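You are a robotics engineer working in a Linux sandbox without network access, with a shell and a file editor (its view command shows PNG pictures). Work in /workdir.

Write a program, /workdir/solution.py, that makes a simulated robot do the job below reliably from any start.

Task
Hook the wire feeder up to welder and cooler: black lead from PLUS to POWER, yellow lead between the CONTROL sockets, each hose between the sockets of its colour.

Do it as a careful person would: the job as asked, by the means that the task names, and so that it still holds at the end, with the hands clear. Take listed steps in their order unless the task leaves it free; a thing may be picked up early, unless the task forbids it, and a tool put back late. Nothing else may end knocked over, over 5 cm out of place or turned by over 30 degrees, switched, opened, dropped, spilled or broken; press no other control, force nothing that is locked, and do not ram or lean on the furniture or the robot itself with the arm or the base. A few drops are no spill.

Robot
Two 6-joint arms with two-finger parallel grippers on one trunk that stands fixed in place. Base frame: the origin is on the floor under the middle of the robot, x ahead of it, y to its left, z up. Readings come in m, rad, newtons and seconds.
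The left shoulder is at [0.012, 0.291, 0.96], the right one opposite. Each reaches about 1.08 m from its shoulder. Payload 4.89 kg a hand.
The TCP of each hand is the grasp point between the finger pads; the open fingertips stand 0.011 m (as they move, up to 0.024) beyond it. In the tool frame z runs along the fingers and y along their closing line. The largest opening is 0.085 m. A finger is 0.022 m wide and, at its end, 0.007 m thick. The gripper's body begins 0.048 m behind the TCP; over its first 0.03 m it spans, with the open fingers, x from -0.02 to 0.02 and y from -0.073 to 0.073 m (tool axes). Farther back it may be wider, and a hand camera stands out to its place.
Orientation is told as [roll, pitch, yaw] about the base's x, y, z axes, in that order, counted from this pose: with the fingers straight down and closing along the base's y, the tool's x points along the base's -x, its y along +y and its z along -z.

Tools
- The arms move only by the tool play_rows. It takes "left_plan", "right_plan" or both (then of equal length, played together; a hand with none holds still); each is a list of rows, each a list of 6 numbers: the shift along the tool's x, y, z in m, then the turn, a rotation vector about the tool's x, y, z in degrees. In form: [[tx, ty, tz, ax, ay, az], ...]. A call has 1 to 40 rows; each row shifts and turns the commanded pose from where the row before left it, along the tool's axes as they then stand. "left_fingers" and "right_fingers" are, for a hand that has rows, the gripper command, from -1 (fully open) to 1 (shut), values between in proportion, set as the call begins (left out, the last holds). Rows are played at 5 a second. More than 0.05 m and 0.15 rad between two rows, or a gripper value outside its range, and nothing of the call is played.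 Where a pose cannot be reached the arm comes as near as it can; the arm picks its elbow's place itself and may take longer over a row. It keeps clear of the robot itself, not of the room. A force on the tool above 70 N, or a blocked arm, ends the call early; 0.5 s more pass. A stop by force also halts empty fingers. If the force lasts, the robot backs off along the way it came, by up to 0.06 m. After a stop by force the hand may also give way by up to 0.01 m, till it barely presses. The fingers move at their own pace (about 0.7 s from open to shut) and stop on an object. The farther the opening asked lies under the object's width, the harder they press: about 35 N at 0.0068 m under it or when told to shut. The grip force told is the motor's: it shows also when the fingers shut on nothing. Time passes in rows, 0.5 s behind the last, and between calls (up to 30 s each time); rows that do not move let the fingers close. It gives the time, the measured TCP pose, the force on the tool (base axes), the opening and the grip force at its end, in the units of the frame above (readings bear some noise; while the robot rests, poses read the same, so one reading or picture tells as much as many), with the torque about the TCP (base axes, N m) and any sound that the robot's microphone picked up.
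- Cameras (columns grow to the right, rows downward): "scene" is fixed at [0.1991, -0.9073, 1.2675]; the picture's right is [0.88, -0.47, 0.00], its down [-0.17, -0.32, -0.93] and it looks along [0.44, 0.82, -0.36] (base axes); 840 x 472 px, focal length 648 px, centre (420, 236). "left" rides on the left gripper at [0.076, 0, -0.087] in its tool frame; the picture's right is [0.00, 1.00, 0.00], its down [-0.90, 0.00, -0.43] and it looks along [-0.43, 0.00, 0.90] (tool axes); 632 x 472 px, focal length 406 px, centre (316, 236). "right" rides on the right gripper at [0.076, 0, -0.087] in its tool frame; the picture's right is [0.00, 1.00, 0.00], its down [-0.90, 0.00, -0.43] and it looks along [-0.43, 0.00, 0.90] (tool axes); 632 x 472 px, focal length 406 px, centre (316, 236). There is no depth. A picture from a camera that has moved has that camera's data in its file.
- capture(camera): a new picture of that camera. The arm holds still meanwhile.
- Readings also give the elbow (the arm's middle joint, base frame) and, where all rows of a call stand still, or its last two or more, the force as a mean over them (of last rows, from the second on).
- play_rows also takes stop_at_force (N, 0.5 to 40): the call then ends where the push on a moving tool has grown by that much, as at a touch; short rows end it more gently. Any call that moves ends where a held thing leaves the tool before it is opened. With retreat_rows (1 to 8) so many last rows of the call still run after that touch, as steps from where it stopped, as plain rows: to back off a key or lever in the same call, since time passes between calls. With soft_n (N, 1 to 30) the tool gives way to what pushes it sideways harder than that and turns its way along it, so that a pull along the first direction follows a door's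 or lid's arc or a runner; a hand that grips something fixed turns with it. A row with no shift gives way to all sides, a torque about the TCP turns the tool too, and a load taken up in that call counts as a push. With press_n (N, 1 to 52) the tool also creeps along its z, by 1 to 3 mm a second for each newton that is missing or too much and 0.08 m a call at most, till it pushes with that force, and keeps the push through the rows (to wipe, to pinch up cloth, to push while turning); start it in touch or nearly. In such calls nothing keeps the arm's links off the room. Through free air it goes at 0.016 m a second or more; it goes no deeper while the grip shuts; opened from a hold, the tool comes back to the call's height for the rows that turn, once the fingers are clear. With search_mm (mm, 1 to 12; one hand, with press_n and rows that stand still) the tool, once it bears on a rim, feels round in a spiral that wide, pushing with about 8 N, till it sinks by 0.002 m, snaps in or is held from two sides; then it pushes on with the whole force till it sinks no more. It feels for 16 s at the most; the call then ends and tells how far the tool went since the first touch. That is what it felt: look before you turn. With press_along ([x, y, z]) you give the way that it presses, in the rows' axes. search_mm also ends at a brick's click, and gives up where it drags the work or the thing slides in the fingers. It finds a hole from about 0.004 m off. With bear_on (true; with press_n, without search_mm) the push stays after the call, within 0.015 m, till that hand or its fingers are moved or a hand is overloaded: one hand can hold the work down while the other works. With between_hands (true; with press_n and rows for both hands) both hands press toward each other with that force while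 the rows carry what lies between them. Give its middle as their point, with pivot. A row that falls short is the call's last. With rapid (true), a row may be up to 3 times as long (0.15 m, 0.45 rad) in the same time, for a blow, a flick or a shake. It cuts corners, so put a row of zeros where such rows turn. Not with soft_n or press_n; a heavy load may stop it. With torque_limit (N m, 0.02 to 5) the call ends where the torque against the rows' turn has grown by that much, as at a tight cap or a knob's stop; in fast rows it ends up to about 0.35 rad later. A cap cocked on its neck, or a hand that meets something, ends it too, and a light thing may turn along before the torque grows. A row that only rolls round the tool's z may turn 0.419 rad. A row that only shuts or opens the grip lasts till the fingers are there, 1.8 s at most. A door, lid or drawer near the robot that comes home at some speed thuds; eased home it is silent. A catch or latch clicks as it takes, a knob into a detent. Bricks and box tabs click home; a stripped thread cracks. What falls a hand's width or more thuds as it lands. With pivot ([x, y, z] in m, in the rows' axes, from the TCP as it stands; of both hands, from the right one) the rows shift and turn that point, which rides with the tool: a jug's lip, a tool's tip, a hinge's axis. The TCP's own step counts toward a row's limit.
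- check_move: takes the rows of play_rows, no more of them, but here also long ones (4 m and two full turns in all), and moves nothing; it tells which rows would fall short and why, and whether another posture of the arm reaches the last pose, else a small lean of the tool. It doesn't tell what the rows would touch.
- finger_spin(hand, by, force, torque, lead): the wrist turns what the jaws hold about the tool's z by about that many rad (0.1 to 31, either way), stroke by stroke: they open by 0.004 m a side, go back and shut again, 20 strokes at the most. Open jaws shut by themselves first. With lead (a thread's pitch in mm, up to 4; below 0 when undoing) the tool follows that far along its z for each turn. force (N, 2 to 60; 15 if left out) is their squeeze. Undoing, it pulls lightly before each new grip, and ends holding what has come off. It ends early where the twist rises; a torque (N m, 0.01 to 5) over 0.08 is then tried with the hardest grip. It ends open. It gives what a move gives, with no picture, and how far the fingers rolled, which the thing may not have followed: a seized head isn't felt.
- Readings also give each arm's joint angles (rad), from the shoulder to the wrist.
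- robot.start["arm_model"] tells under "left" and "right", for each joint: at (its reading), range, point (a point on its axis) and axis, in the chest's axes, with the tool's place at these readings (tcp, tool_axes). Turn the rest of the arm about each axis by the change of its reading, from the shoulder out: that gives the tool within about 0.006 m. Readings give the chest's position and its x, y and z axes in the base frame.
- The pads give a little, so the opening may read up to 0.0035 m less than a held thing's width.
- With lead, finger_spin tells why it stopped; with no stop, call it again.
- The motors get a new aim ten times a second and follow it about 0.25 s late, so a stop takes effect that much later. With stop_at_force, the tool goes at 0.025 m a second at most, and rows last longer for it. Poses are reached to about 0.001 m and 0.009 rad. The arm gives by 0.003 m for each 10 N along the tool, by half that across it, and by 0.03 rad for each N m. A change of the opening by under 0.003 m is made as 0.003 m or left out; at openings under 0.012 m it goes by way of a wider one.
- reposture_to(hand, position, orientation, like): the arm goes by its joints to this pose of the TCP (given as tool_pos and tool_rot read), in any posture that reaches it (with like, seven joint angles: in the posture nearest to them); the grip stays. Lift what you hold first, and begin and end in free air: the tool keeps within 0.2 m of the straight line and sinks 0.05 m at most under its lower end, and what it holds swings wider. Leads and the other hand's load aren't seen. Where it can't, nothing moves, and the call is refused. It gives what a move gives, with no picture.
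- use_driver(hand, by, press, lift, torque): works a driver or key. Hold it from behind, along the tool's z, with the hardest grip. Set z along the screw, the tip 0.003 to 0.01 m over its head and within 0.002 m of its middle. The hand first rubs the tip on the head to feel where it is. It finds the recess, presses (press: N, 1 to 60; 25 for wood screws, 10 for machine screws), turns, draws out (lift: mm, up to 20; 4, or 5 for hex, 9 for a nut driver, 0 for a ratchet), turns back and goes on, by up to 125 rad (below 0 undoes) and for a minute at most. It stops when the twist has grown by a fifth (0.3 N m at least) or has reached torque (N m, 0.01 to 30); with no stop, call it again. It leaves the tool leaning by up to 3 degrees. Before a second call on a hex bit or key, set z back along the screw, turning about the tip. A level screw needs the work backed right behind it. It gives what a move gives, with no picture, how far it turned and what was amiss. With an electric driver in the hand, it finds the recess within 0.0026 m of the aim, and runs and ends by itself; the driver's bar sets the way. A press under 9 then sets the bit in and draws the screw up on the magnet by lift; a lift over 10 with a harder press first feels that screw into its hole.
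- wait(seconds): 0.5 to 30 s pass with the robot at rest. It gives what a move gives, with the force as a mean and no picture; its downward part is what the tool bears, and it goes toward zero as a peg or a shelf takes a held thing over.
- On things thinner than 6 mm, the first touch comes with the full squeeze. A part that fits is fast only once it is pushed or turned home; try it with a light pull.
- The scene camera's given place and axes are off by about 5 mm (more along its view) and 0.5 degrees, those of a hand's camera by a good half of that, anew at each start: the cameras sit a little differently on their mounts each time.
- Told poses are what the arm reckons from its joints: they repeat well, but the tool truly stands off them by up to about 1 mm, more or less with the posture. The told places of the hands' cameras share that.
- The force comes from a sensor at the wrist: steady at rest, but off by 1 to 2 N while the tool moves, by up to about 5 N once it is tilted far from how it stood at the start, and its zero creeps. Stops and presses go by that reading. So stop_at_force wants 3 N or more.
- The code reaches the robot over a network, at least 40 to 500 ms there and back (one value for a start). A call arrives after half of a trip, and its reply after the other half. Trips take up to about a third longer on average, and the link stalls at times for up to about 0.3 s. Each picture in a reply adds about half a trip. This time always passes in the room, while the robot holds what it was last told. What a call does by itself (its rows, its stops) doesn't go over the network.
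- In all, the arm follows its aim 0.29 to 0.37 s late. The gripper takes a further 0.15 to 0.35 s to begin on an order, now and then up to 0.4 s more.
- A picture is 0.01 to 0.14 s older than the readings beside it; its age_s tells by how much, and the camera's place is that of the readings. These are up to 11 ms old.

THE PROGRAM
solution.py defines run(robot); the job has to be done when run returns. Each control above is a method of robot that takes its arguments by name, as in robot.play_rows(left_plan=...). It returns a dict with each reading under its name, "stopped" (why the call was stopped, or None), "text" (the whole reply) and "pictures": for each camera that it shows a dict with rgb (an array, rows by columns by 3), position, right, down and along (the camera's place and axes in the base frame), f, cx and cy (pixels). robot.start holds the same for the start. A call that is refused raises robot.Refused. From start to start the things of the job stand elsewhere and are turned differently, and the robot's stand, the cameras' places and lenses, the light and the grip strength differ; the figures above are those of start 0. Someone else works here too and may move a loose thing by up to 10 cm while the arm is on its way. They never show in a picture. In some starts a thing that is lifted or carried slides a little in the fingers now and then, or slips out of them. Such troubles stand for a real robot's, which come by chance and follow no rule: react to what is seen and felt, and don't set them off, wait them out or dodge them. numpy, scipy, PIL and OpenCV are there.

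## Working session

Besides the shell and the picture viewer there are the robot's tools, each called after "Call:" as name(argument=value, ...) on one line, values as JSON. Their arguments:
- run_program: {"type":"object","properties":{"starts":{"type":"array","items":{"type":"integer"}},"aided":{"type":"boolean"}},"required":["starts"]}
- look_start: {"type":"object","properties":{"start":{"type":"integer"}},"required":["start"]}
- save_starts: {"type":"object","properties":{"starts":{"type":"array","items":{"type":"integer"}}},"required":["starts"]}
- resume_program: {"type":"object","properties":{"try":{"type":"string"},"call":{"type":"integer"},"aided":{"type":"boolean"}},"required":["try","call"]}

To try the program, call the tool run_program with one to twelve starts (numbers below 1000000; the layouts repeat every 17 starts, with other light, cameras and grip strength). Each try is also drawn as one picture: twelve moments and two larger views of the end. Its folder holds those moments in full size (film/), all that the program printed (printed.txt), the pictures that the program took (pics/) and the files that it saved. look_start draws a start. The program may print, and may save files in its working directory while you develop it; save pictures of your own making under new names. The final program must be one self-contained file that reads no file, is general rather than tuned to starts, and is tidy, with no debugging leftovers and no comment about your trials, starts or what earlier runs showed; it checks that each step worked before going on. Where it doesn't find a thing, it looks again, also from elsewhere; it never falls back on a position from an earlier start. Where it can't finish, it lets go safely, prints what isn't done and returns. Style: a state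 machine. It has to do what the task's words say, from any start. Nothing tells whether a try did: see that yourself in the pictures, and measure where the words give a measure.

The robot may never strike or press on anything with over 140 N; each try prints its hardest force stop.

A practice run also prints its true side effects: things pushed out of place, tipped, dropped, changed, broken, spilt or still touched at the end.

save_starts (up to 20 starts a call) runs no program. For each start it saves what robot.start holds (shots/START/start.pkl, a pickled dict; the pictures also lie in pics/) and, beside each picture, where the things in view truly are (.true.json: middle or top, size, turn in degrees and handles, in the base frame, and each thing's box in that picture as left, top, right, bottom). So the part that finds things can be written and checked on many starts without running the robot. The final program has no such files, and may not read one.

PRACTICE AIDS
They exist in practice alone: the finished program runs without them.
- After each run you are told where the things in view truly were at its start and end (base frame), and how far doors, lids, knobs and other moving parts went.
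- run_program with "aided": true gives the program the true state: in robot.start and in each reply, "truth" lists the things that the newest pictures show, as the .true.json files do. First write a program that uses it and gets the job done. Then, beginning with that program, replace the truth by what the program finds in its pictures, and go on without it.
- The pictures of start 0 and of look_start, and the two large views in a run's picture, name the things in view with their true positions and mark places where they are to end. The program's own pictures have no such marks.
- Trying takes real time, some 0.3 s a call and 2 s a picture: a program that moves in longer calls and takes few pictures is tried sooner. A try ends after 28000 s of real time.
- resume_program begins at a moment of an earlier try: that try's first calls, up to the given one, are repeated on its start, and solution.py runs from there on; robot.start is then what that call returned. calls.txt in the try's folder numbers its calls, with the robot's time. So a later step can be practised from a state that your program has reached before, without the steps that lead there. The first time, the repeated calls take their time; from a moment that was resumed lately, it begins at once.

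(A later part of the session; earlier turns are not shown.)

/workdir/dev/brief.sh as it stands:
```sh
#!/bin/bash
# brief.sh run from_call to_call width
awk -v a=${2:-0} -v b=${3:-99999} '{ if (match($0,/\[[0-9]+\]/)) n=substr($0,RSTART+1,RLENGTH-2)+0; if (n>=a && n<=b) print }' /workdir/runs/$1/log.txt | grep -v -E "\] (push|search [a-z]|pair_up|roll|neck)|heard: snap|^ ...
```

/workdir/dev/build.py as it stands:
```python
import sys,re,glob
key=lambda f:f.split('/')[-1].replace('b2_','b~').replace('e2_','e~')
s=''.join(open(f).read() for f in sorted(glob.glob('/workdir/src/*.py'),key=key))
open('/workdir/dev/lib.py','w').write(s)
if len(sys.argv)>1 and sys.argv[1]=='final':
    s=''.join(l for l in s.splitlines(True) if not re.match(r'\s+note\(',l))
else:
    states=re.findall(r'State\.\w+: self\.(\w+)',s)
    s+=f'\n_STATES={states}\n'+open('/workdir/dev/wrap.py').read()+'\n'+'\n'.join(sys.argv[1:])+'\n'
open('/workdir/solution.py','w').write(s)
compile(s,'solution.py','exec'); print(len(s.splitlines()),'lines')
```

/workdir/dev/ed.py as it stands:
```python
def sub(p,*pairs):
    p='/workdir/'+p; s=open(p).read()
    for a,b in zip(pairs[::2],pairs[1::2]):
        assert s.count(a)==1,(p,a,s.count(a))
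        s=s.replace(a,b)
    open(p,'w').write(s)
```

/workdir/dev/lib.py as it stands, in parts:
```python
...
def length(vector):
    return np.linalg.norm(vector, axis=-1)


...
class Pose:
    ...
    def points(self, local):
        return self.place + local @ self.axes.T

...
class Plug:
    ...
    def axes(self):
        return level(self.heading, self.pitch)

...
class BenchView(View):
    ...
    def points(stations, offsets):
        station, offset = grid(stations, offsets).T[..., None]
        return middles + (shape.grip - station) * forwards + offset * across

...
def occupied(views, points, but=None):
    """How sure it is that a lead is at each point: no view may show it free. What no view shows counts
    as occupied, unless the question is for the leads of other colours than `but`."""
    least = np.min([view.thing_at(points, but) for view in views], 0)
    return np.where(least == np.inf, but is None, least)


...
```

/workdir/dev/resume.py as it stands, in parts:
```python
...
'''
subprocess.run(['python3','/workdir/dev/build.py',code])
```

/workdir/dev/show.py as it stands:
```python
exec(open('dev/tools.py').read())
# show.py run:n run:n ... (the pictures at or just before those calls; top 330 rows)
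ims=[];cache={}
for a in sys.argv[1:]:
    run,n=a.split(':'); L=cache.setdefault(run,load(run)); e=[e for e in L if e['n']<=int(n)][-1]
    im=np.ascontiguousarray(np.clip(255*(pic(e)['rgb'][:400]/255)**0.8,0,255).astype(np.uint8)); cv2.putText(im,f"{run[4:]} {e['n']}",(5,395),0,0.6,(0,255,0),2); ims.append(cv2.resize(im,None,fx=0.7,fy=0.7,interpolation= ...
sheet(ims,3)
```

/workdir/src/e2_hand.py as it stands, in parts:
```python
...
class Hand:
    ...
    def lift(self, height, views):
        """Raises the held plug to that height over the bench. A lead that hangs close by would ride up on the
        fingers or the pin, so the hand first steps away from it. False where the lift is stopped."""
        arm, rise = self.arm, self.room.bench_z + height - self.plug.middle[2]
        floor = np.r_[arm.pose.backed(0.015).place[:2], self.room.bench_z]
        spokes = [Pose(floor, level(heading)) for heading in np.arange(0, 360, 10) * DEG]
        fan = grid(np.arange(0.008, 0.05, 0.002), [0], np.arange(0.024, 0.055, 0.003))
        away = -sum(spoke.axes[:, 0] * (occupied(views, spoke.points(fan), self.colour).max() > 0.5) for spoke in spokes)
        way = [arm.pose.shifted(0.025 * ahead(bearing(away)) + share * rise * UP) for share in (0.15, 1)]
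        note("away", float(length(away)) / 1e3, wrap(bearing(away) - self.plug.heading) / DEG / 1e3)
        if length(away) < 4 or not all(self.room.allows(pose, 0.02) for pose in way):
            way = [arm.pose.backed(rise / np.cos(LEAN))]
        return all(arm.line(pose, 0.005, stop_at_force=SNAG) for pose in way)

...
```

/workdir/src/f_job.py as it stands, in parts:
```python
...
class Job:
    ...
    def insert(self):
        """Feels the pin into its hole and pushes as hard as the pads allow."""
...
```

View /workdir/view/a.png

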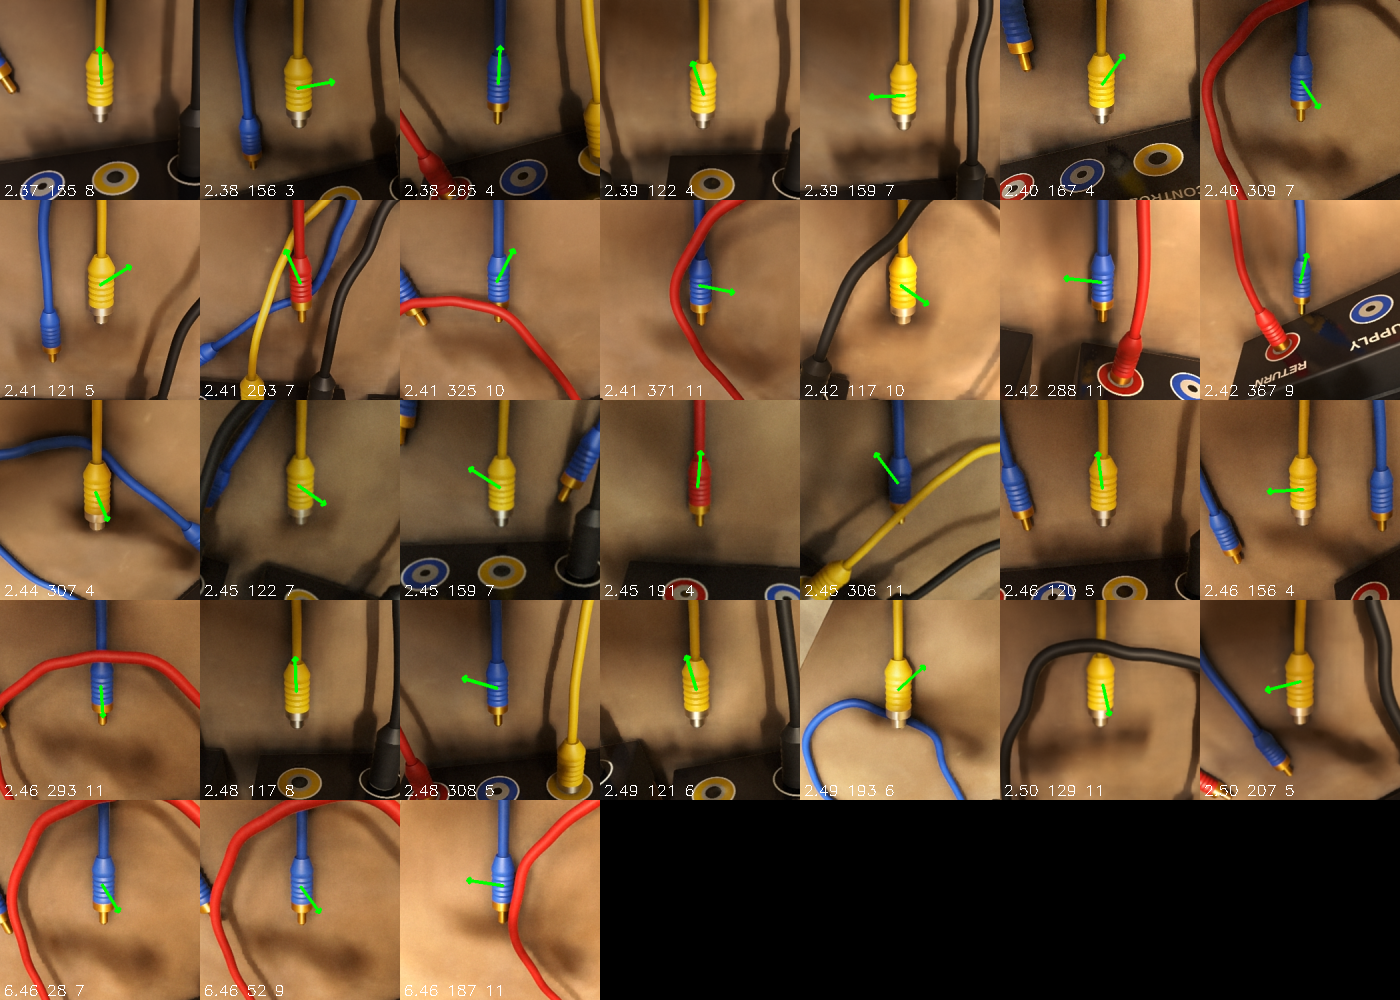

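```bash
cd /workdir && python3 - <<'EOF'
import sys; sys.path.insert(0,'/workdir/dev')
from ed import sub
sub('src/e2_hand.py',"length(away) < 4 or","length(away) < 6.5 or",
"""        away = -sum(spoke.axes[:, 0] * (occupied(views, spoke.points(fan), self.colour).max() > 0.5) for spoke in spokes)
""",
"""        hanging = [spoke.axes[:, 0] for spoke in spokes if occupied(views, spoke.points(fan), self.colour).max() > 0.5]
        away = -sum(hanging, np.zeros(3))
""")
EOF
python3 dev/resume.py 016_start46 240 "j.hand.withdraw(); _bi.print(j.arm.force, j.arm.pose.place); j.state = State.FINISH"
```

```text
1820 lines
```

Call:
resume_program(try="016_start46", call=510)

```text
start 46: the program ran to its end; ended at 1088 s after 7 calls; force stops 0; side effects: none; picture: runs/018_start46/film.png
truly, at the start (base frame, m): black lead middle [0.477, -0.119, 0.746]; black plug middle [0.543, -0.009, 0.75], turned -59.0 degrees; black plug middle [0.605, -0.112, 0.75], turned -59.0 degrees; yellow lead middle [0.68, -0.239, 0.744]; yellow plug middle [0.736, -0.125, 0.749], turned -55.0 degrees; yellow plug middle [0.805, -0.224, 0.749], turned -55.0 degrees; blue hose middle [0.727, -0.29, 0.747]; blue plug middle [0.777, -0.173, 0.748], turned -51.0 degrees; blue plug middle [0.852, -0.266, 0.748], turned -51.0 degrees; red hose middle [0.862, -0.419, 0.745]; red plug middle [0.938, -0.316, 0.748], turned -65.0 degrees; red plug middle [0.989, -0.425, 0.748], turned -65.0 degrees; welder middle [0.721, 0.173, 0.891], turned -41.0 degrees
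truly, at the end (base frame, m): black lead middle [0.58, -0.069, 0.77]; black plug middle [0.62, 0.057, 0.786], turned -41.0 degrees; black plug middle [0.705, -0.048, 0.785], turned -53.0 degrees; yellow lead middle [0.619, -0.107, 0.773]; yellow plug middle [0.67, 0.017, 0.785], turned -41.0 degrees; yellow plug middle [0.739, -0.092, 0.785], turned -54.0 degrees; blue hose middle [0.766, -0.256, 0.772]; blue plug middle [0.776, -0.135, 0.786], turned -53.0 degrees; blue plug middle [0.914, -0.231, 0.786], turned -53.0 degrees; red hose middle [0.824, -0.294, 0.82]; red plug middle [0.807, -0.181, 0.786], turned -54.0 degrees; red plug middle [0.962, -0.295, 0.786], turned -54.0 degrees; water cooler middle [1.056, -0.175, 0.881], turned -53.0 degrees; yellow clamp bar middle [1.042, -0.498, 0.746], turned 45.0 degrees; wire feeder middle [0.879, -0.026, 0.808], turned -54.0 degrees
[0.2 1.1 0. ] [ 0.8576 -0.3093  0.9504]
RESULT []  rounds 0 clock 1087
```

```bash
cd /workdir && cat runs/018_start46/log.txt | cut -c1-120; python3 dev/resume.py 016_start46 168
```

```text
   [1] hooked [-0.8, -0.5, -3.8] 73.1
   [3] hooked [0.1, -0.3, -3.9] 32.2
[7] t=1087 finish -> DONE
1820 lines
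```

Call:
resume_program(try="016_start46", call=463)

```text
start 46: the program ran to its end; ended at 1395 s after 193 calls; force stops 0; side effects: none; picture: runs/019_start46/film.png
truly, at the start (base frame, m): black lead middle [0.477, -0.119, 0.746]; black plug middle [0.543, -0.009, 0.75], turned -59.0 degrees; black plug middle [0.605, -0.112, 0.75], turned -59.0 degrees; yellow lead middle [0.68, -0.239, 0.744]; yellow plug middle [0.736, -0.125, 0.749], turned -55.0 degrees; yellow plug middle [0.805, -0.224, 0.749], turned -55.0 degrees; blue hose middle [0.727, -0.29, 0.747]; blue plug middle [0.777, -0.173, 0.748], turned -51.0 degrees; blue plug middle [0.852, -0.266, 0.748], turned -51.0 degrees; red hose middle [0.862, -0.419, 0.745]; red plug middle [0.938, -0.316, 0.748], turned -65.0 degrees; red plug middle [0.989, -0.425, 0.748], turned -65.0 degrees; welder middle [0.721, 0.173, 0.891], turned -41.0 degrees
truly, at the end (base frame, m): black lead middle [0.58, -0.069, 0.77]; black plug middle [0.62, 0.057, 0.786], turned -41.0 degrees; black plug middle [0.705, -0.047, 0.785], turned -54.0 degrees; yellow lead middle [0.618, -0.107, 0.773]; yellow plug middle [0.67, 0.017, 0.785], turned -41.0 degrees; yellow plug middle [0.739, -0.092, 0.785], turned -54.0 degrees; blue hose middle [0.774, -0.186, 0.78]; blue plug middle [0.914, -0.231, 0.786], turned -55.0 degrees; blue plug middle [0.774, -0.135, 0.786], turned -54.0 degrees; red hose middle [0.803, -0.307, 0.772]; red plug middle [0.806, -0.182, 0.785], turned -53.0 degrees; red plug middle [0.962, -0.295, 0.786], turned -54.0 degrees; welder middle [0.721, 0.173, 0.891], turned -41.0 degrees; wire feeder middle [0.878, -0.026, 0.808], turned -54.0 degrees
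RESULT [] blu:INSERT rounds 2 clock 1395
```

```bash
cd /workdir && grep -v -E "\] (pair_up|roll|neck|opening|touch|locate [0-9])" runs/019_start46/log.txt | sed -E 's/, /,/g; s/^ +//' | cut -c1-150 | awk '/push/{p++; if (p%4) next} {print}' | head -75
```

```text
[5] t=970 locate -> FIND
[7] search blue sc 1.00 at [-36,-9,8] f.IN h -13 p -0 
[11] likeness 1.0 blue sc 1.00 at [-36,-9,8] f.IN h -13 p 0 
[11] plug_grip grip open 28 lean 18 clutter 0.00
[11] t=987 find -> DESCEND
[19] t=1002 descend -> GRIP
[20] t=1004 take -> CARRY
[20] away 5.3 -175.0
[22] t=1016 carry -> AIM
[23] hold sc 0.95 d [-0.2,1.0,-1.1] dp -0.5  sc 0.97 d [1.7,1.1,-2.4] dp 0.9 
[28] t=1027 aim -> INSERT
[34] push 6.5 [4.7,-1.0,-0.2] [0.8,0.5]
[38] push 9.1 [17.8,-0.9,-1.9] [1.0,0.1]
[42] push 18.6 [26.4,-0.1,-4.0] [0.6,3.5]
blue hose: not yet latched at cooler SUPPLY
[46] t=1065 insert -> CHOOSE
[51] t=1072 locate -> CHECK
[55] socket cooler SUPPLY -4.9 blue sc 1.00 at [-23,1,44] c.SUPPLY h -1 p 3 
[55] t=1083 check -> PRESS
[65] push 9.5 [15.0,-0.0,0.4] [-0.7,-1.6]
[68] stop: None heard: snap 
[69] push 14.1 [7.7,0.7,-0.3] [0.5,1.5]
[72] t=1122 press -> CHOOSE
[83] socket cooler RETURN -0.7 red sc 1.00 at [-19,1,45] c.RETURN h -1 p 1 
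[87] socket cooler SUPPLY 0.2 blue sc 1.00 at [-18,1,46] c.SUPPLY h 0 p -0 
[91] socket feeder OUT -2.4 red sc 1.00 at [-20,0,45] f.OUT h 2 p 1 
[97] socket feeder IN -1.9 blue sc 0.13 at [-20,1,44] f.IN h -0 p 1 
[101] socket feeder CONTROL -1.1 yellow sc 1.00 at [-21,1,45] f.CONTROL h -1 p 1 
[105] socket feeder POWER -0.0 black sc 1.00 at [-23,0,46] f.POWER h 1 p 3 
[109] socket welder CONTROL -0.9 yellow sc 1.00 at [-21,0,45] w.CONTROL h 0 p 1 
[113] socket welder PLUS 0.6 black sc 1.00 at [-22,0,45] w.PLUS h 0 p 1 
[113] t=1212 inspect -> CHOOSE
[118] t=1220 locate -> FIND
[120] search blue sc 1.00 at [-100,-161,8] c.SUPPLY h -32 p -0 
[124] likeness 1.0 blue sc 1.00 at [-100,-161,8] c.SUPPLY h -32 p 0 
[124] plug_grip grip open 28 lean 18 clutter 0.00
[124] t=1231 find -> DESCEND
[132] t=1246 descend -> GRIP
[133] t=1248 take -> CARRY
[133] away 0.0 175.0
[135] t=1266 carry -> AIM
[136] hold sc 0.83 d [0.2,-0.4,-0.8] dp -0.6  sc 0.92 d [4.8,-0.3,-4.0] dp 3.4 
[138] t=1273 aim -> INSERT
[143] push 3.9 [9.0,-1.8,-2.2] [0.0,1.5]
[147] push 8.2 [16.0,0.9,-1.2] [0.3,1.9]
[148] stop: None heard: snap 
[152] t=1303 insert -> CHOOSE
[163] socket cooler RETURN -0.3 red sc 1.00 at [-18,1,45] c.RETURN h -1 p 1 
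[167] socket cooler SUPPLY -0.2 blue sc 1.00 at [-18,1,46] c.SUPPLY h -2 p -0 
[171] socket feeder OUT -2.5 red sc 0.91 at [-21,-1,45] f.OUT h 2 p 1 
[175] socket feeder IN -0.4 blue sc 0.96 at [-18,0,45] f.IN h 0 p 0 
[179] socket feeder CONTROL -0.9 yellow sc 1.00 at [-21,0,45] f.CONTROL h -0 p 1 
[183] socket feeder POWER 0.3 black sc 1.00 at [-23,0,45] f.POWER h 1 p 1 
[187] socket welder CONTROL -0.7 yellow sc 1.00 at [-21,0,44] w.CONTROL h 0 p 1 
[191] socket welder PLUS 0.8 black sc 1.00 at [-22,0,45] w.PLUS h 0 p 1 
[191] t=1391 inspect -> FINISH
[193] t=1395 finish -> DONE
```

```bash
cd /workdir && python3 dev/show.py 016_start46:164 016_start46:166 016_start46:168 019_start46:3 019_start46:5 019_start46:7; sed -n 455,470p runs/019_start46/calls.txt | tr '\n' ';'; echo; sed -n 455,470p runs/016_start46/calls.txt | tr '\n' ';'; echo; dev/brief.sh 016_start46 109 162 150; sed -n '/\[115\]/,/\[161\]/p' runs/016_start46/log.txt | grep push | sed -E 's/, /,/g; s/^ +//' | tr '\n' ';'
```

```text
455 942.0 s play_rows;456 943.9 s play_rows;457 945.8 s play_rows;458 947.7 s play_rows;459 949.6 s play_rows;460 951.7 s play_rows;461 953.4 s play_rows;462 955.5 s play_rows;463 962.4 s play_rows;464 964.7 s play_rows;465 966.6 s play_rows;466 966.8 s capture;467 970.1 s play_rows;468 970.3 s capture;469 973.4 s play_rows;470 973.6 s capture;
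455 942.6 s play_rows;456 944.5 s play_rows;457 946.4 s play_rows;458 948.3 s play_rows;459 950.2 s play_rows;460 952.3 s play_rows;461 954.0 s play_rows;462 956.5 s play_rows;463 963.4 s play_rows;464 965.7 s play_rows;465 967.6 s play_rows;466 967.8 s capture;467 971.1 s play_rows;468 971.3 s capture;469 974.4 s play_rows;470 974.6 s capture;
[110] hold sc 0.88 d [-0.3,1.0,-0.8] dp -0.5
blue hose: not yet latched at feeder IN
[136] locate 4 0.5
[138] locate 2 0.2
[142] socket feeder IN -5.2 blue sc 1.00 at [-23,1,44] f.IN h -1 p 3
[149] touch False 0.7
[118] push 2.1 [3.0,-1.1,-1.5] [0.2,0.3];[119] push 3.8 [6.4,-2.5,-1.1] [0.6,0.2];[120] push 4.6 [8.8,-1.6,-1.2] [0.7,0.3];[121] push 6.5 [5.9,-1.6,-0.1] [0.7,-0.1];[122] push 7.6 [7.8,-1.3,1.0] [0.6,-0.1];[123] push 7.8 [8.8,-0.1,1.0] [0.7,-0.1];[124] push 8.3 [12.1,-1.4,-0.8] [0.6,0.0];[125] push 9.3 [18.3,-0.3,-0.4] [0.7,0.1];[126] push 9.7 [24.8,0.1,-2.8] [0.7,0.4];[127] push 11.8 [27.6,-0.3,-3.9] [0.9,1.2];[128] push 15.4 [24.9,0.2,-4.1] [0.9,2.5];[129] push 17.6 [25.7,-0.6,-5.2] [0.9,3.3];[130] push 17.6 [5.7,0.8,-0.5] [1.0,3.5];[131] push 17.5 [0.8,0.2,0.1] [1.0,3.6];[153] push 9.1 [8.3,0.0,0.0] [-0.2,-0.5];[154] push 9.7 [15.9,0.2,0.9] [-0.0,-1.1];[155] push 9.9 [26.0,0.7,0.3] [-0.0,-1.1];[156] push 9.9 [33.1,-0.3,-0.5] [-0.1,-1.2];[157] push 14.7 [31.9,-1.5,-0.9] [0.1,0.5];[158] push 14.4 [5.0,-0.5,1.9] [0.2,1.5];[159] push 14.3 [1.9,-0.4,1.6] [0.2,1.6];
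```

View /workdir/view/a.png

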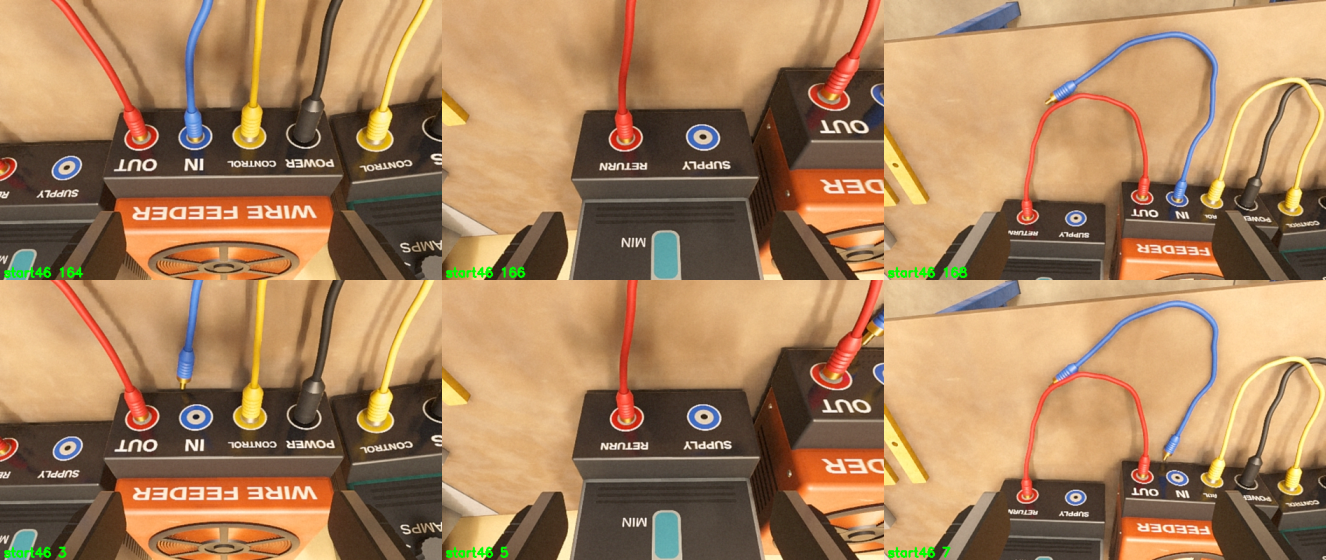

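```bash
cd /workdir && python3 dev/build.py final && python3 dev/lint.py solution.py; wc -l solution.py src/*; ls runs | tail -5; cat dev/build.py
```

```text
1709 lines
undefined set()
once ['__matmul__']
stored never read set()
  1709 solution.py
   171 src/a_head.py
   163 src/b2_machines.py
   123 src/b_rings.py
   322 src/c_plugs.py
   112 src/d_arm.py
   408 src/e2_hand.py
    61 src/e_room.py
   363 src/f_job.py
  3432 total
015_start46
016_start46
017_start46
018_start46
019_start46
import sys,re,glob
key=lambda f:f.split('/')[-1].replace('b2_','b~').replace('e2_','e~')
s=''.join(open(f).read() for f in sorted(glob.glob('/workdir/src/*.py'),key=key))
open('/workdir/dev/lib.py','w').write(s)
if len(sys.argv)>1 and sys.argv[1]=='final':
    s=''.join(l for l in s.splitlines(True) if not re.match(r'\s+note\(',l))
else:
    states=re.findall(r'State\.\w+: self\.(\w+)',s)
    s+=f'\n_STATES={states}\n'+open('/workdir/dev/wrap.py').read()+'\n'+'\n'.join(sys.argv[1:])+'\n'
open('/workdir/solution.py','w').write(s)
compile(s,'solution.py','exec'); print(len(s.splitlines()),'lines')
```

```bash
cd /workdir && cat src/f_job.py
```

```text
# ---------------------------------------------------------------- the job

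# Each lead with its ends, in the order that lets its loose end swing clear of the other leads.
LINKS = (("black lead", "black", ("feeder", "POWER"), ("welder", "PLUS")),
         ("yellow lead", "yellow", ("welder", "CONTROL"), ("feeder", "CONTROL")),
         ("red hose", "red", ("feeder", "OUT"), ("cooler", "RETURN")),
         ("blue hose", "blue", ("feeder", "IN"), ("cooler", "SUPPLY")))
CARRY_HEIGHT = 0.08           # of a held plug over the bench: above the plugs that are seated
STAND_OFF = 0.012             # of the pin from its socket before the push
GRIPPED_PUSH, FIRM_PUSH = 34, 46
TRIES, ROUNDS = 9, 3          # setbacks that a plug may have in a round; rounds over all leads


class State(Enum):
    PARK = auto()
    SURVEY = auto()
    CHOOSE = auto()
    LOCATE = auto()
    FIND = auto()
    DESCEND = auto()
    FOLLOW = auto()
    SLIDE = auto()
    DRAG = auto()
    GRIP = auto()
    CARRY = auto()
    AIM = auto()
    INSERT = auto()
    CHECK = auto()
    PRESS = auto()
    PUT_BACK = auto()
    INSPECT = auto()
    FINISH = auto()
    DONE = auto()


@dataclass(eq=False)
class Lead:
    name: str
    sockets: list
    setbacks: list            # the states that have failed since a plug of this lead last went home

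    def sockets_that_are(self, fill):
        return [socket for socket in self.sockets if socket.fill is fill]

    @property
    def done(self):
        return self.sockets == self.sockets_that_are(Fill.HOME)


class Job:
    def __init__(self, robot):
        self.robot = robot
        self.arm = Arm(robot, "right")
        self.state = State.PARK
        self.leads, self.rounds = [], 0
        self.room = self.eyes = self.hand = None
        self.lead = self.socket = self.plug = self.views = self.grip = self.trace = self.cable = None

    def run(self):
        steps = {State.PARK: self.park, State.SURVEY: self.survey, State.CHOOSE: self.choose, State.LOCATE: self.locate,
                 State.FIND: self.find, State.DESCEND: self.descend, State.FOLLOW: self.follow, State.SLIDE: self.slide,
                 State.DRAG: self.drag, State.GRIP: self.take, State.CARRY: self.carry, State.AIM: self.aim,
                 State.INSERT: self.insert, State.CHECK: self.check, State.PRESS: self.press,
                 State.PUT_BACK: self.put_back, State.INSPECT: self.inspect, State.FINISH: self.finish}
        while self.state is not State.DONE:
            try:
                self.state = steps[self.state]()
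            except Exception as error:
                self.state = self.fault(error)

    def fault(self, error):
        """A refused call or a failed computation: the hand lets go safely and the job goes on where it can."""
        reason = f"{self.state.name} broke off ({error})"
        if self.lead is None or self.state is State.PUT_BACK:
            print(reason)
            return State.DONE if self.state is State.FINISH else State.FINISH
        if self.state in (State.INSERT, State.PRESS):
            self.socket.fill = Fill.LOOSE
        return self.setback(reason, State.PUT_BACK)

    @property
    def sockets(self):
        return [socket for lead in self.leads for socket in lead.sockets]

    def setback(self, reason, state=State.CHOOSE):
        print(f"{self.lead.name}: {reason}")
        self.lead.setbacks.append(self.state)
        return state

    def start_afresh(self, leads):
        for record in (self.hand.in_vain, self.eyes.mirages, *(lead.setbacks for lead in leads)):
            record.clear()

    def park(self):
        """Lifts both hands and takes the left one back beside the trunk, out of the way."""
        left = Arm(self.robot, "left")
        left.nudge(0.05 * UP, 0.03)
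        left.line(Pose(np.array([0.35, 0.42, left.pose.place[2]]), left.pose.axes), 0.04)
        self.arm.nudge(0.03 * UP, 0.03)
        return State.SURVEY

    def survey(self):
        """Looks round from high up till the three machines are known, then studies each from close by."""
        survey, home = Survey(), self.arm.pose.place
        for shift, heading in product(([0, 0, 0], [0, 0.2, 0], [0.15, 0, 0], [0.1, -0.2, 0]), (0, 40, 80, -40)):
            self.arm.line(Pose(home + shift, facing(heading * DEG, LEAN)), 0.035)
            survey.add(self.arm.picture())
            machines = group_rings(survey.rings)
            if len(machines) == len(MODELS):
                break
        else:
            print("Not done: no lead is plugged in, as the three machines were not found.")
            return State.FINISH
        self.room = Room(self.arm, machines)
        self.eyes, self.hand = Eyes(self.room, survey), Hand(self.room)
        views = {name: self.eyes.study(machines[name]) for name in ("cooler", "feeder", "welder")}

        def socket(colour, name, word):
            """The socket of that colour; where a machine has two, the lettering decides."""
            machine = machines[name]
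            ring = max((ring for ring in machine.rings if ring.colour == colour), key=lambda ring: sum(
                label_likeness(view, ring.centre, machine.heading, word) for view in views[name]))
            return Socket(f"{name} {word}", colour, machine, machine.rings.index(ring))

        self.leads = [Lead(name, [socket(colour, *end) for end in ends], []) for name, colour, *ends in LINKS]
        self.room.sockets = self.sockets
        return State.CHOOSE

    def choose(self):
        self.lead = next((lead for lead in self.leads if not lead.done and len(lead.setbacks) < TRIES), None)
        return State.LOCATE if self.lead else State.INSPECT

    def locate(self):
        """Makes sure where the lead's two machines stand."""
        self.arm.fingers(WIDEST)
        for socket in sorted(self.lead.sockets, key=lambda socket: length(socket.centre - self.arm.pose.place)):
            self.eyes.locate(socket.machine)
        return State.CHECK if self.lead.sockets_that_are(Fill.LOOSE) else State.FIND

    def pair_up(self, sockets, found):
        """The socket to fill next and the sighting of its plug. Ends keep their sides, so the lead stays untwisted."""
        if len(found) < 2:
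            return min(sockets, key=lambda socket: length(socket.centre - found[0][0].middle)), found[0]
        way = sockets[0].centre - sockets[1].centre
        found = sorted(found, key=lambda sighting: -sighting[0].middle @ way)
        crosses = [(sockets[0].centre - found[1][0].middle) @ way < 0,
                   (sockets[1].centre - found[0][0].middle) @ way > 0]
        end = crosses.index(False) if any(crosses) else len(self.lead.setbacks) // 4 % 2
        return sockets[end], found[end]

    def find(self):
        """Finds a loose plug of the lead, measures it and decides how to take it."""
        lead, tries = self.lead, len(self.lead.setbacks)
        empty = lead.sockets_that_are(Fill.EMPTY)
        found = self.eyes.search(lead.sockets, len(empty), (0, 30, -30)[tries % 3] * DEG)
        if not found:
            return self.setback("no loose plug found")
        self.socket, (guess, overview) = self.pair_up(empty, found)
        plug, views = self.eyes.examine(guess, overview, flip=tries % 2)
        self.plug, self.views, self.grip = plug or guess, [overview, *views], None
        if plug is None and occupied(self.views, guess.at(np.linspace(0.02, 0.05, 8))).mean() < 0.5:
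            self.eyes.mirages.append(guess.middle)
            return self.setback("nothing lies where a plug seemed to")
        if plug is None:
            again = lead.setbacks[-1:] == [State.FIND]
            return self.setback("the plug did not show at a close look", State.FOLLOW if again else State.CHOOSE)
        self.grip = self.hand.plug_grip(plug, self.views)
        raised = plug.middle[2] > self.room.bench_z + plug.shape.radius + 0.01
        allowed = np.inf if lead.setbacks[-2:] == [State.FOLLOW] * 2 else BARRED if raised else 2 * CLEAR
        return State.DESCEND if self.grip and self.grip.clutter < allowed else State.FOLLOW

    def descend(self):
        """Comes down on the plug from above."""
        return State.GRIP if self.hand.descend(self.grip) else self.setback("a finger landed on something")

    def follow(self):
        """Follows the cable of a plug that is hemmed in, and puts the fingers round it where there is room."""
        plug = self.plug
        self.views += self.eyes.look_along(plug)
        self.trace = trace_cable(self.views[-1], plug)
        self.cable = self.hand.cable_grip(plug, self.trace, self.views)
        note("cable", self.cable, self.cable and float(length(self.cable.pose.place - self.plug.middle)))
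        if not (self.cable and self.hand.descend(self.cable)):
            return self.setback("no place to take the cable")
        pose = self.cable.pose
        close_behind = length(pose.place - plug.middle) < 0.11 and abs(wrap(pose.angles[0] - plug.heading)) < 57 * DEG
        promising = self.grip and self.grip.clutter < BARRED and not {State.SLIDE, State.GRIP} & set(self.lead.setbacks)
        return State.SLIDE if close_behind and promising else State.DRAG

    def slide(self):
        """Runs the open fingers up the cable to the plug: they shove the other leads aside."""
        plug, lean = self.plug, self.grip.pose.angles[1]
        left = length((self.cable.pose.place - plug.middle)[:2]) - 0.012
        way = [grip_pose(place, heading, 0, plug.shape.cable - 0.001, lean)
               for place, heading in self.trace[::-1] if length(place - plug.middle) < left]
        return State.GRIP if self.hand.slide(way[::2], self.grip) else self.setback("the way up the cable was blocked")

    def drag(self):
        """Takes the lead by its cable and draws the plug to where the fingers can get round it."""
        arm = self.arm
        if not self.hand.close_on(self.cable):
            return self.setback("the fingers did not close on the cable alone")
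        start, lift = arm.pose, 0.02 * UP
        sockets = sorted(self.lead.sockets, key=lambda socket: socket is not self.socket)
        least = 0.035 + 0.015 * self.lead.setbacks.count(State.DRAG)
        goal = drag_goal(self.room, self.plug, start, sockets, self.views, least)
        if arm.nudge(lift, 0.004, stop_at_force=8):
            arm.line(goal.shifted(lift), 0.005, stop_at_force=8)
        arm.nudge((start.place[2] - arm.pose.place[2]) * UP, 0.004, stop_at_force=5)
        self.hand.let_go(self.cable.width)
        return self.setback("the plug had to be drawn out")

    def take(self):
        if not self.hand.close_on(self.grip):
            return self.setback("the fingers did not close on the plug alone")
        self.hand.hold(self.plug.moved([0, 0, self.hand.higher, 0, 0]))
        return State.CARRY

    def over_socket(self, before):
        """The tool's pose with the held plug at carrying height, that far before the socket."""
        return self.hand.pose_for(self.socket.plug_at(-before)).shifted((CARRY_HEIGHT - SOCKET_HEIGHT) * UP)

    def still_held(self):
        return self.arm.opening > 2 * self.socket.shape.radius - 0.003

    def carry(self):
        """Lifts the plug and takes it to where the camera sees it against the bench."""
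        if (self.hand.lift(CARRY_HEIGHT, self.views) and self.room.travel(self.over_socket(0.1), stop_at_force=SNAG)
                and self.still_held()):
            return State.AIM
        if not self.still_held():
            return self.setback("the plug slipped from the fingers", State.PUT_BACK)
        self.hand.in_vain.append(self.grip.pose.place)
        return self.setback("the lead caught on something", State.PUT_BACK)

    def aim(self):
        """Looks whether the plug has slid in the fingers, and brings it before its socket."""
        arm, hand, socket = self.arm, self.hand, self.socket
        seen = self.eyes.in_hand(hand.plug)
        hand.midline = np.clip(arm.pose.local(seen.middle)[1], -0.003, 0.003)
        hand.hold(seen)
        depths = (-STAND_OFF, 0, 0.7 * socket.shape.pin, socket.shape.pin)
        way = [self.over_socket(0.035)] + [hand.pose_for(socket.plug_at(depth)) for depth in depths]
        above, before, _, at_latch, _ = hand.best_roll(way, socket)
        note("roll", before.angles / DEG, hand.midline, self.room.gaps([above, before, at_latch], arm.opening)[0] * 1e3)
        if not self.room.allows(at_latch, 0.001, arm.opening):
            return self.setback("the plug sits askew in the fingers", State.PUT_BACK)
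        if (self.room.travel(above, stop_at_force=SNAG) and arm.line(before, 0.005, stop_at_force=SNAG)
                and self.still_held()):
            arm.settle(before)
            return State.INSERT
        return self.setback("the way to the socket failed", State.PUT_BACK)

    def insert(self):
        """Feels the pin into its hole and pushes as hard as the pads allow."""
        arm, hand, socket, pin = self.arm, self.hand, self.socket, self.socket.shape.pin
        snaps, again = arm.snaps, self.lead.setbacks[-1:] == [State.INSERT]

        def short_by(distance):
            return arm.snaps == snaps and socket.depth(hand.plug) < pin - distance

        hand.tare()
        arm.nudge(STAND_OFF * ahead(socket.heading), rest=3, stop_at_force=8)
        hand.push(socket, 10, pin)
        if short_by(0.0085):
            inward = arm.pose.axes.T @ ahead(socket.heading)
            arm.play([], rest=3, press_n=10, search_mm=6, press_along=inward.tolist())
            arm.play([], rest=3)
            note("search", socket.depth(hand.plug), hand.load(socket))
        if short_by(0.0065):
            hand.push(socket, GRIPPED_PUSH if again else 20, pin - 0.006)
        if short_by(0.0065):
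            arm.nudge(-0.04 * ahead(socket.heading), 0.005)
            return self.setback("the pin did not go in", State.PUT_BACK if again else State.CARRY)
        if arm.snaps == snaps:
            hand.push(socket, GRIPPED_PUSH, pin + 0.003)
        hand.ease(socket)
        return self.release(snaps)

    def release(self, snaps):
        """Lets the plug go in its socket; it is home if the latch has been heard since."""
        self.hand.let_go(2 * self.socket.shape.radius)
        if self.arm.snaps == snaps:
            self.socket.fill = Fill.LOOSE
            return self.setback(f"not yet latched at {self.socket.name}")
        self.socket.fill = Fill.HOME
        self.start_afresh([self.lead])
        return State.CHOOSE

    def check(self):
        """Looks at a socket whose plug may not have latched."""
        socket = self.socket = self.lead.sockets_that_are(Fill.LOOSE)[0]
        self.plug = self.eyes.in_socket(socket)
        if self.plug is None:
            socket.fill = Fill.EMPTY
        elif State.PRESS in self.lead.setbacks and socket.depth(self.plug) > socket.shape.pin - 0.002:
            socket.fill = Fill.HOME
        else:
            return State.PRESS
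        return State.CHOOSE

    def press(self):
        """The pads slip on a sleeve before a stiff latch gives: grips behind the plug's taper and pushes on that."""
        arm, hand, socket, shape = self.arm, self.hand, self.socket, self.socket.shape
        neck = self.plug.at(shape.length)
        straight = socket.plug_at(socket.depth(self.plug))
        pose = grip_pose(neck - PAD * ahead(socket.heading), socket.heading, 0, 0.015, LEAN)
        pose, _ = hand.best_roll([pose, pose.shifted(0.008 * ahead(socket.heading))], socket)
        if not hand.descend(Grip(pose, 2 * shape.neck, 2 * shape.radius + 0.008)):
            return self.setback("no room behind the plug")
        snaps = arm.snaps
        arm.fingers(0)
        note("neck", arm.opening)
        arm.nudge(straight.at(shape.length) - neck, 0.002)
        lift = (0, 0.0015, -0.0015)[self.lead.setbacks.count(State.PRESS) % 3]
        hand.hold(straight.moved([0, 0, -lift, 0, 0]))
        hand.tare()
        hand.push(socket, FIRM_PUSH, shape.pin + 0.008, rigid=False)
        hand.ease(socket, rigid=False)
        return self.release(snaps)

    def put_back(self):
        """Lays a plug that is still carried down where it was taken, and lets go."""
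        arm = self.arm
        if self.hand.held and self.socket.fill is Fill.EMPTY and self.still_held():
            self.room.travel(self.grip.pose.backed(0.05), stop_at_force=SNAG)
            height = arm.pose.place[2] - self.grip.pose.place[2]
            arm.line(arm.pose.backed(-height / np.cos(LEAN)), 0.005, stop_at_force=5)
        if arm.opening < 0.04:
            self.hand.let_go(max(arm.opening, 2 * self.socket.shape.radius))
        return State.CHOOSE

    def inspect(self):
        """Looks at every socket once more; what is amiss gets another round."""
        left = leftward(self.room.heading)
        self.arm.fingers(WIDEST)
        for machine in sorted(self.room.machines.values(), key=lambda machine: -machine.centre @ left):
            self.eyes.locate(machine)
        for socket in sorted(self.sockets, key=lambda socket: socket.centre @ left):
            plug = self.eyes.in_socket(socket)
            if plug is None:
                socket.fill = Fill.EMPTY
            elif socket.fill is Fill.EMPTY or socket.depth(plug) < socket.shape.pin - 0.0028:
                socket.fill = Fill.LOOSE
        self.rounds += 1
        self.start_afresh(self.leads)
        return State.FINISH if self.rounds == ROUNDS or all(lead.done for lead in self.leads) else State.CHOOSE

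    def finish(self):
        """Takes the hand clear and tells what is not done."""
        self.lead = None
        self.arm.fingers(WIDEST)
        if self.room:
            self.room.travel(self.arm.pose.shifted(0.1 * UP - 0.1 * ahead(self.room.heading)))
        for lead in self.leads:
            for socket in lead.sockets:
                if socket.fill is not Fill.HOME:
                    print(f"Not done: {lead.name} at {socket.name}.")
        return State.DONE


def run(robot):
    Job(robot).run()
```

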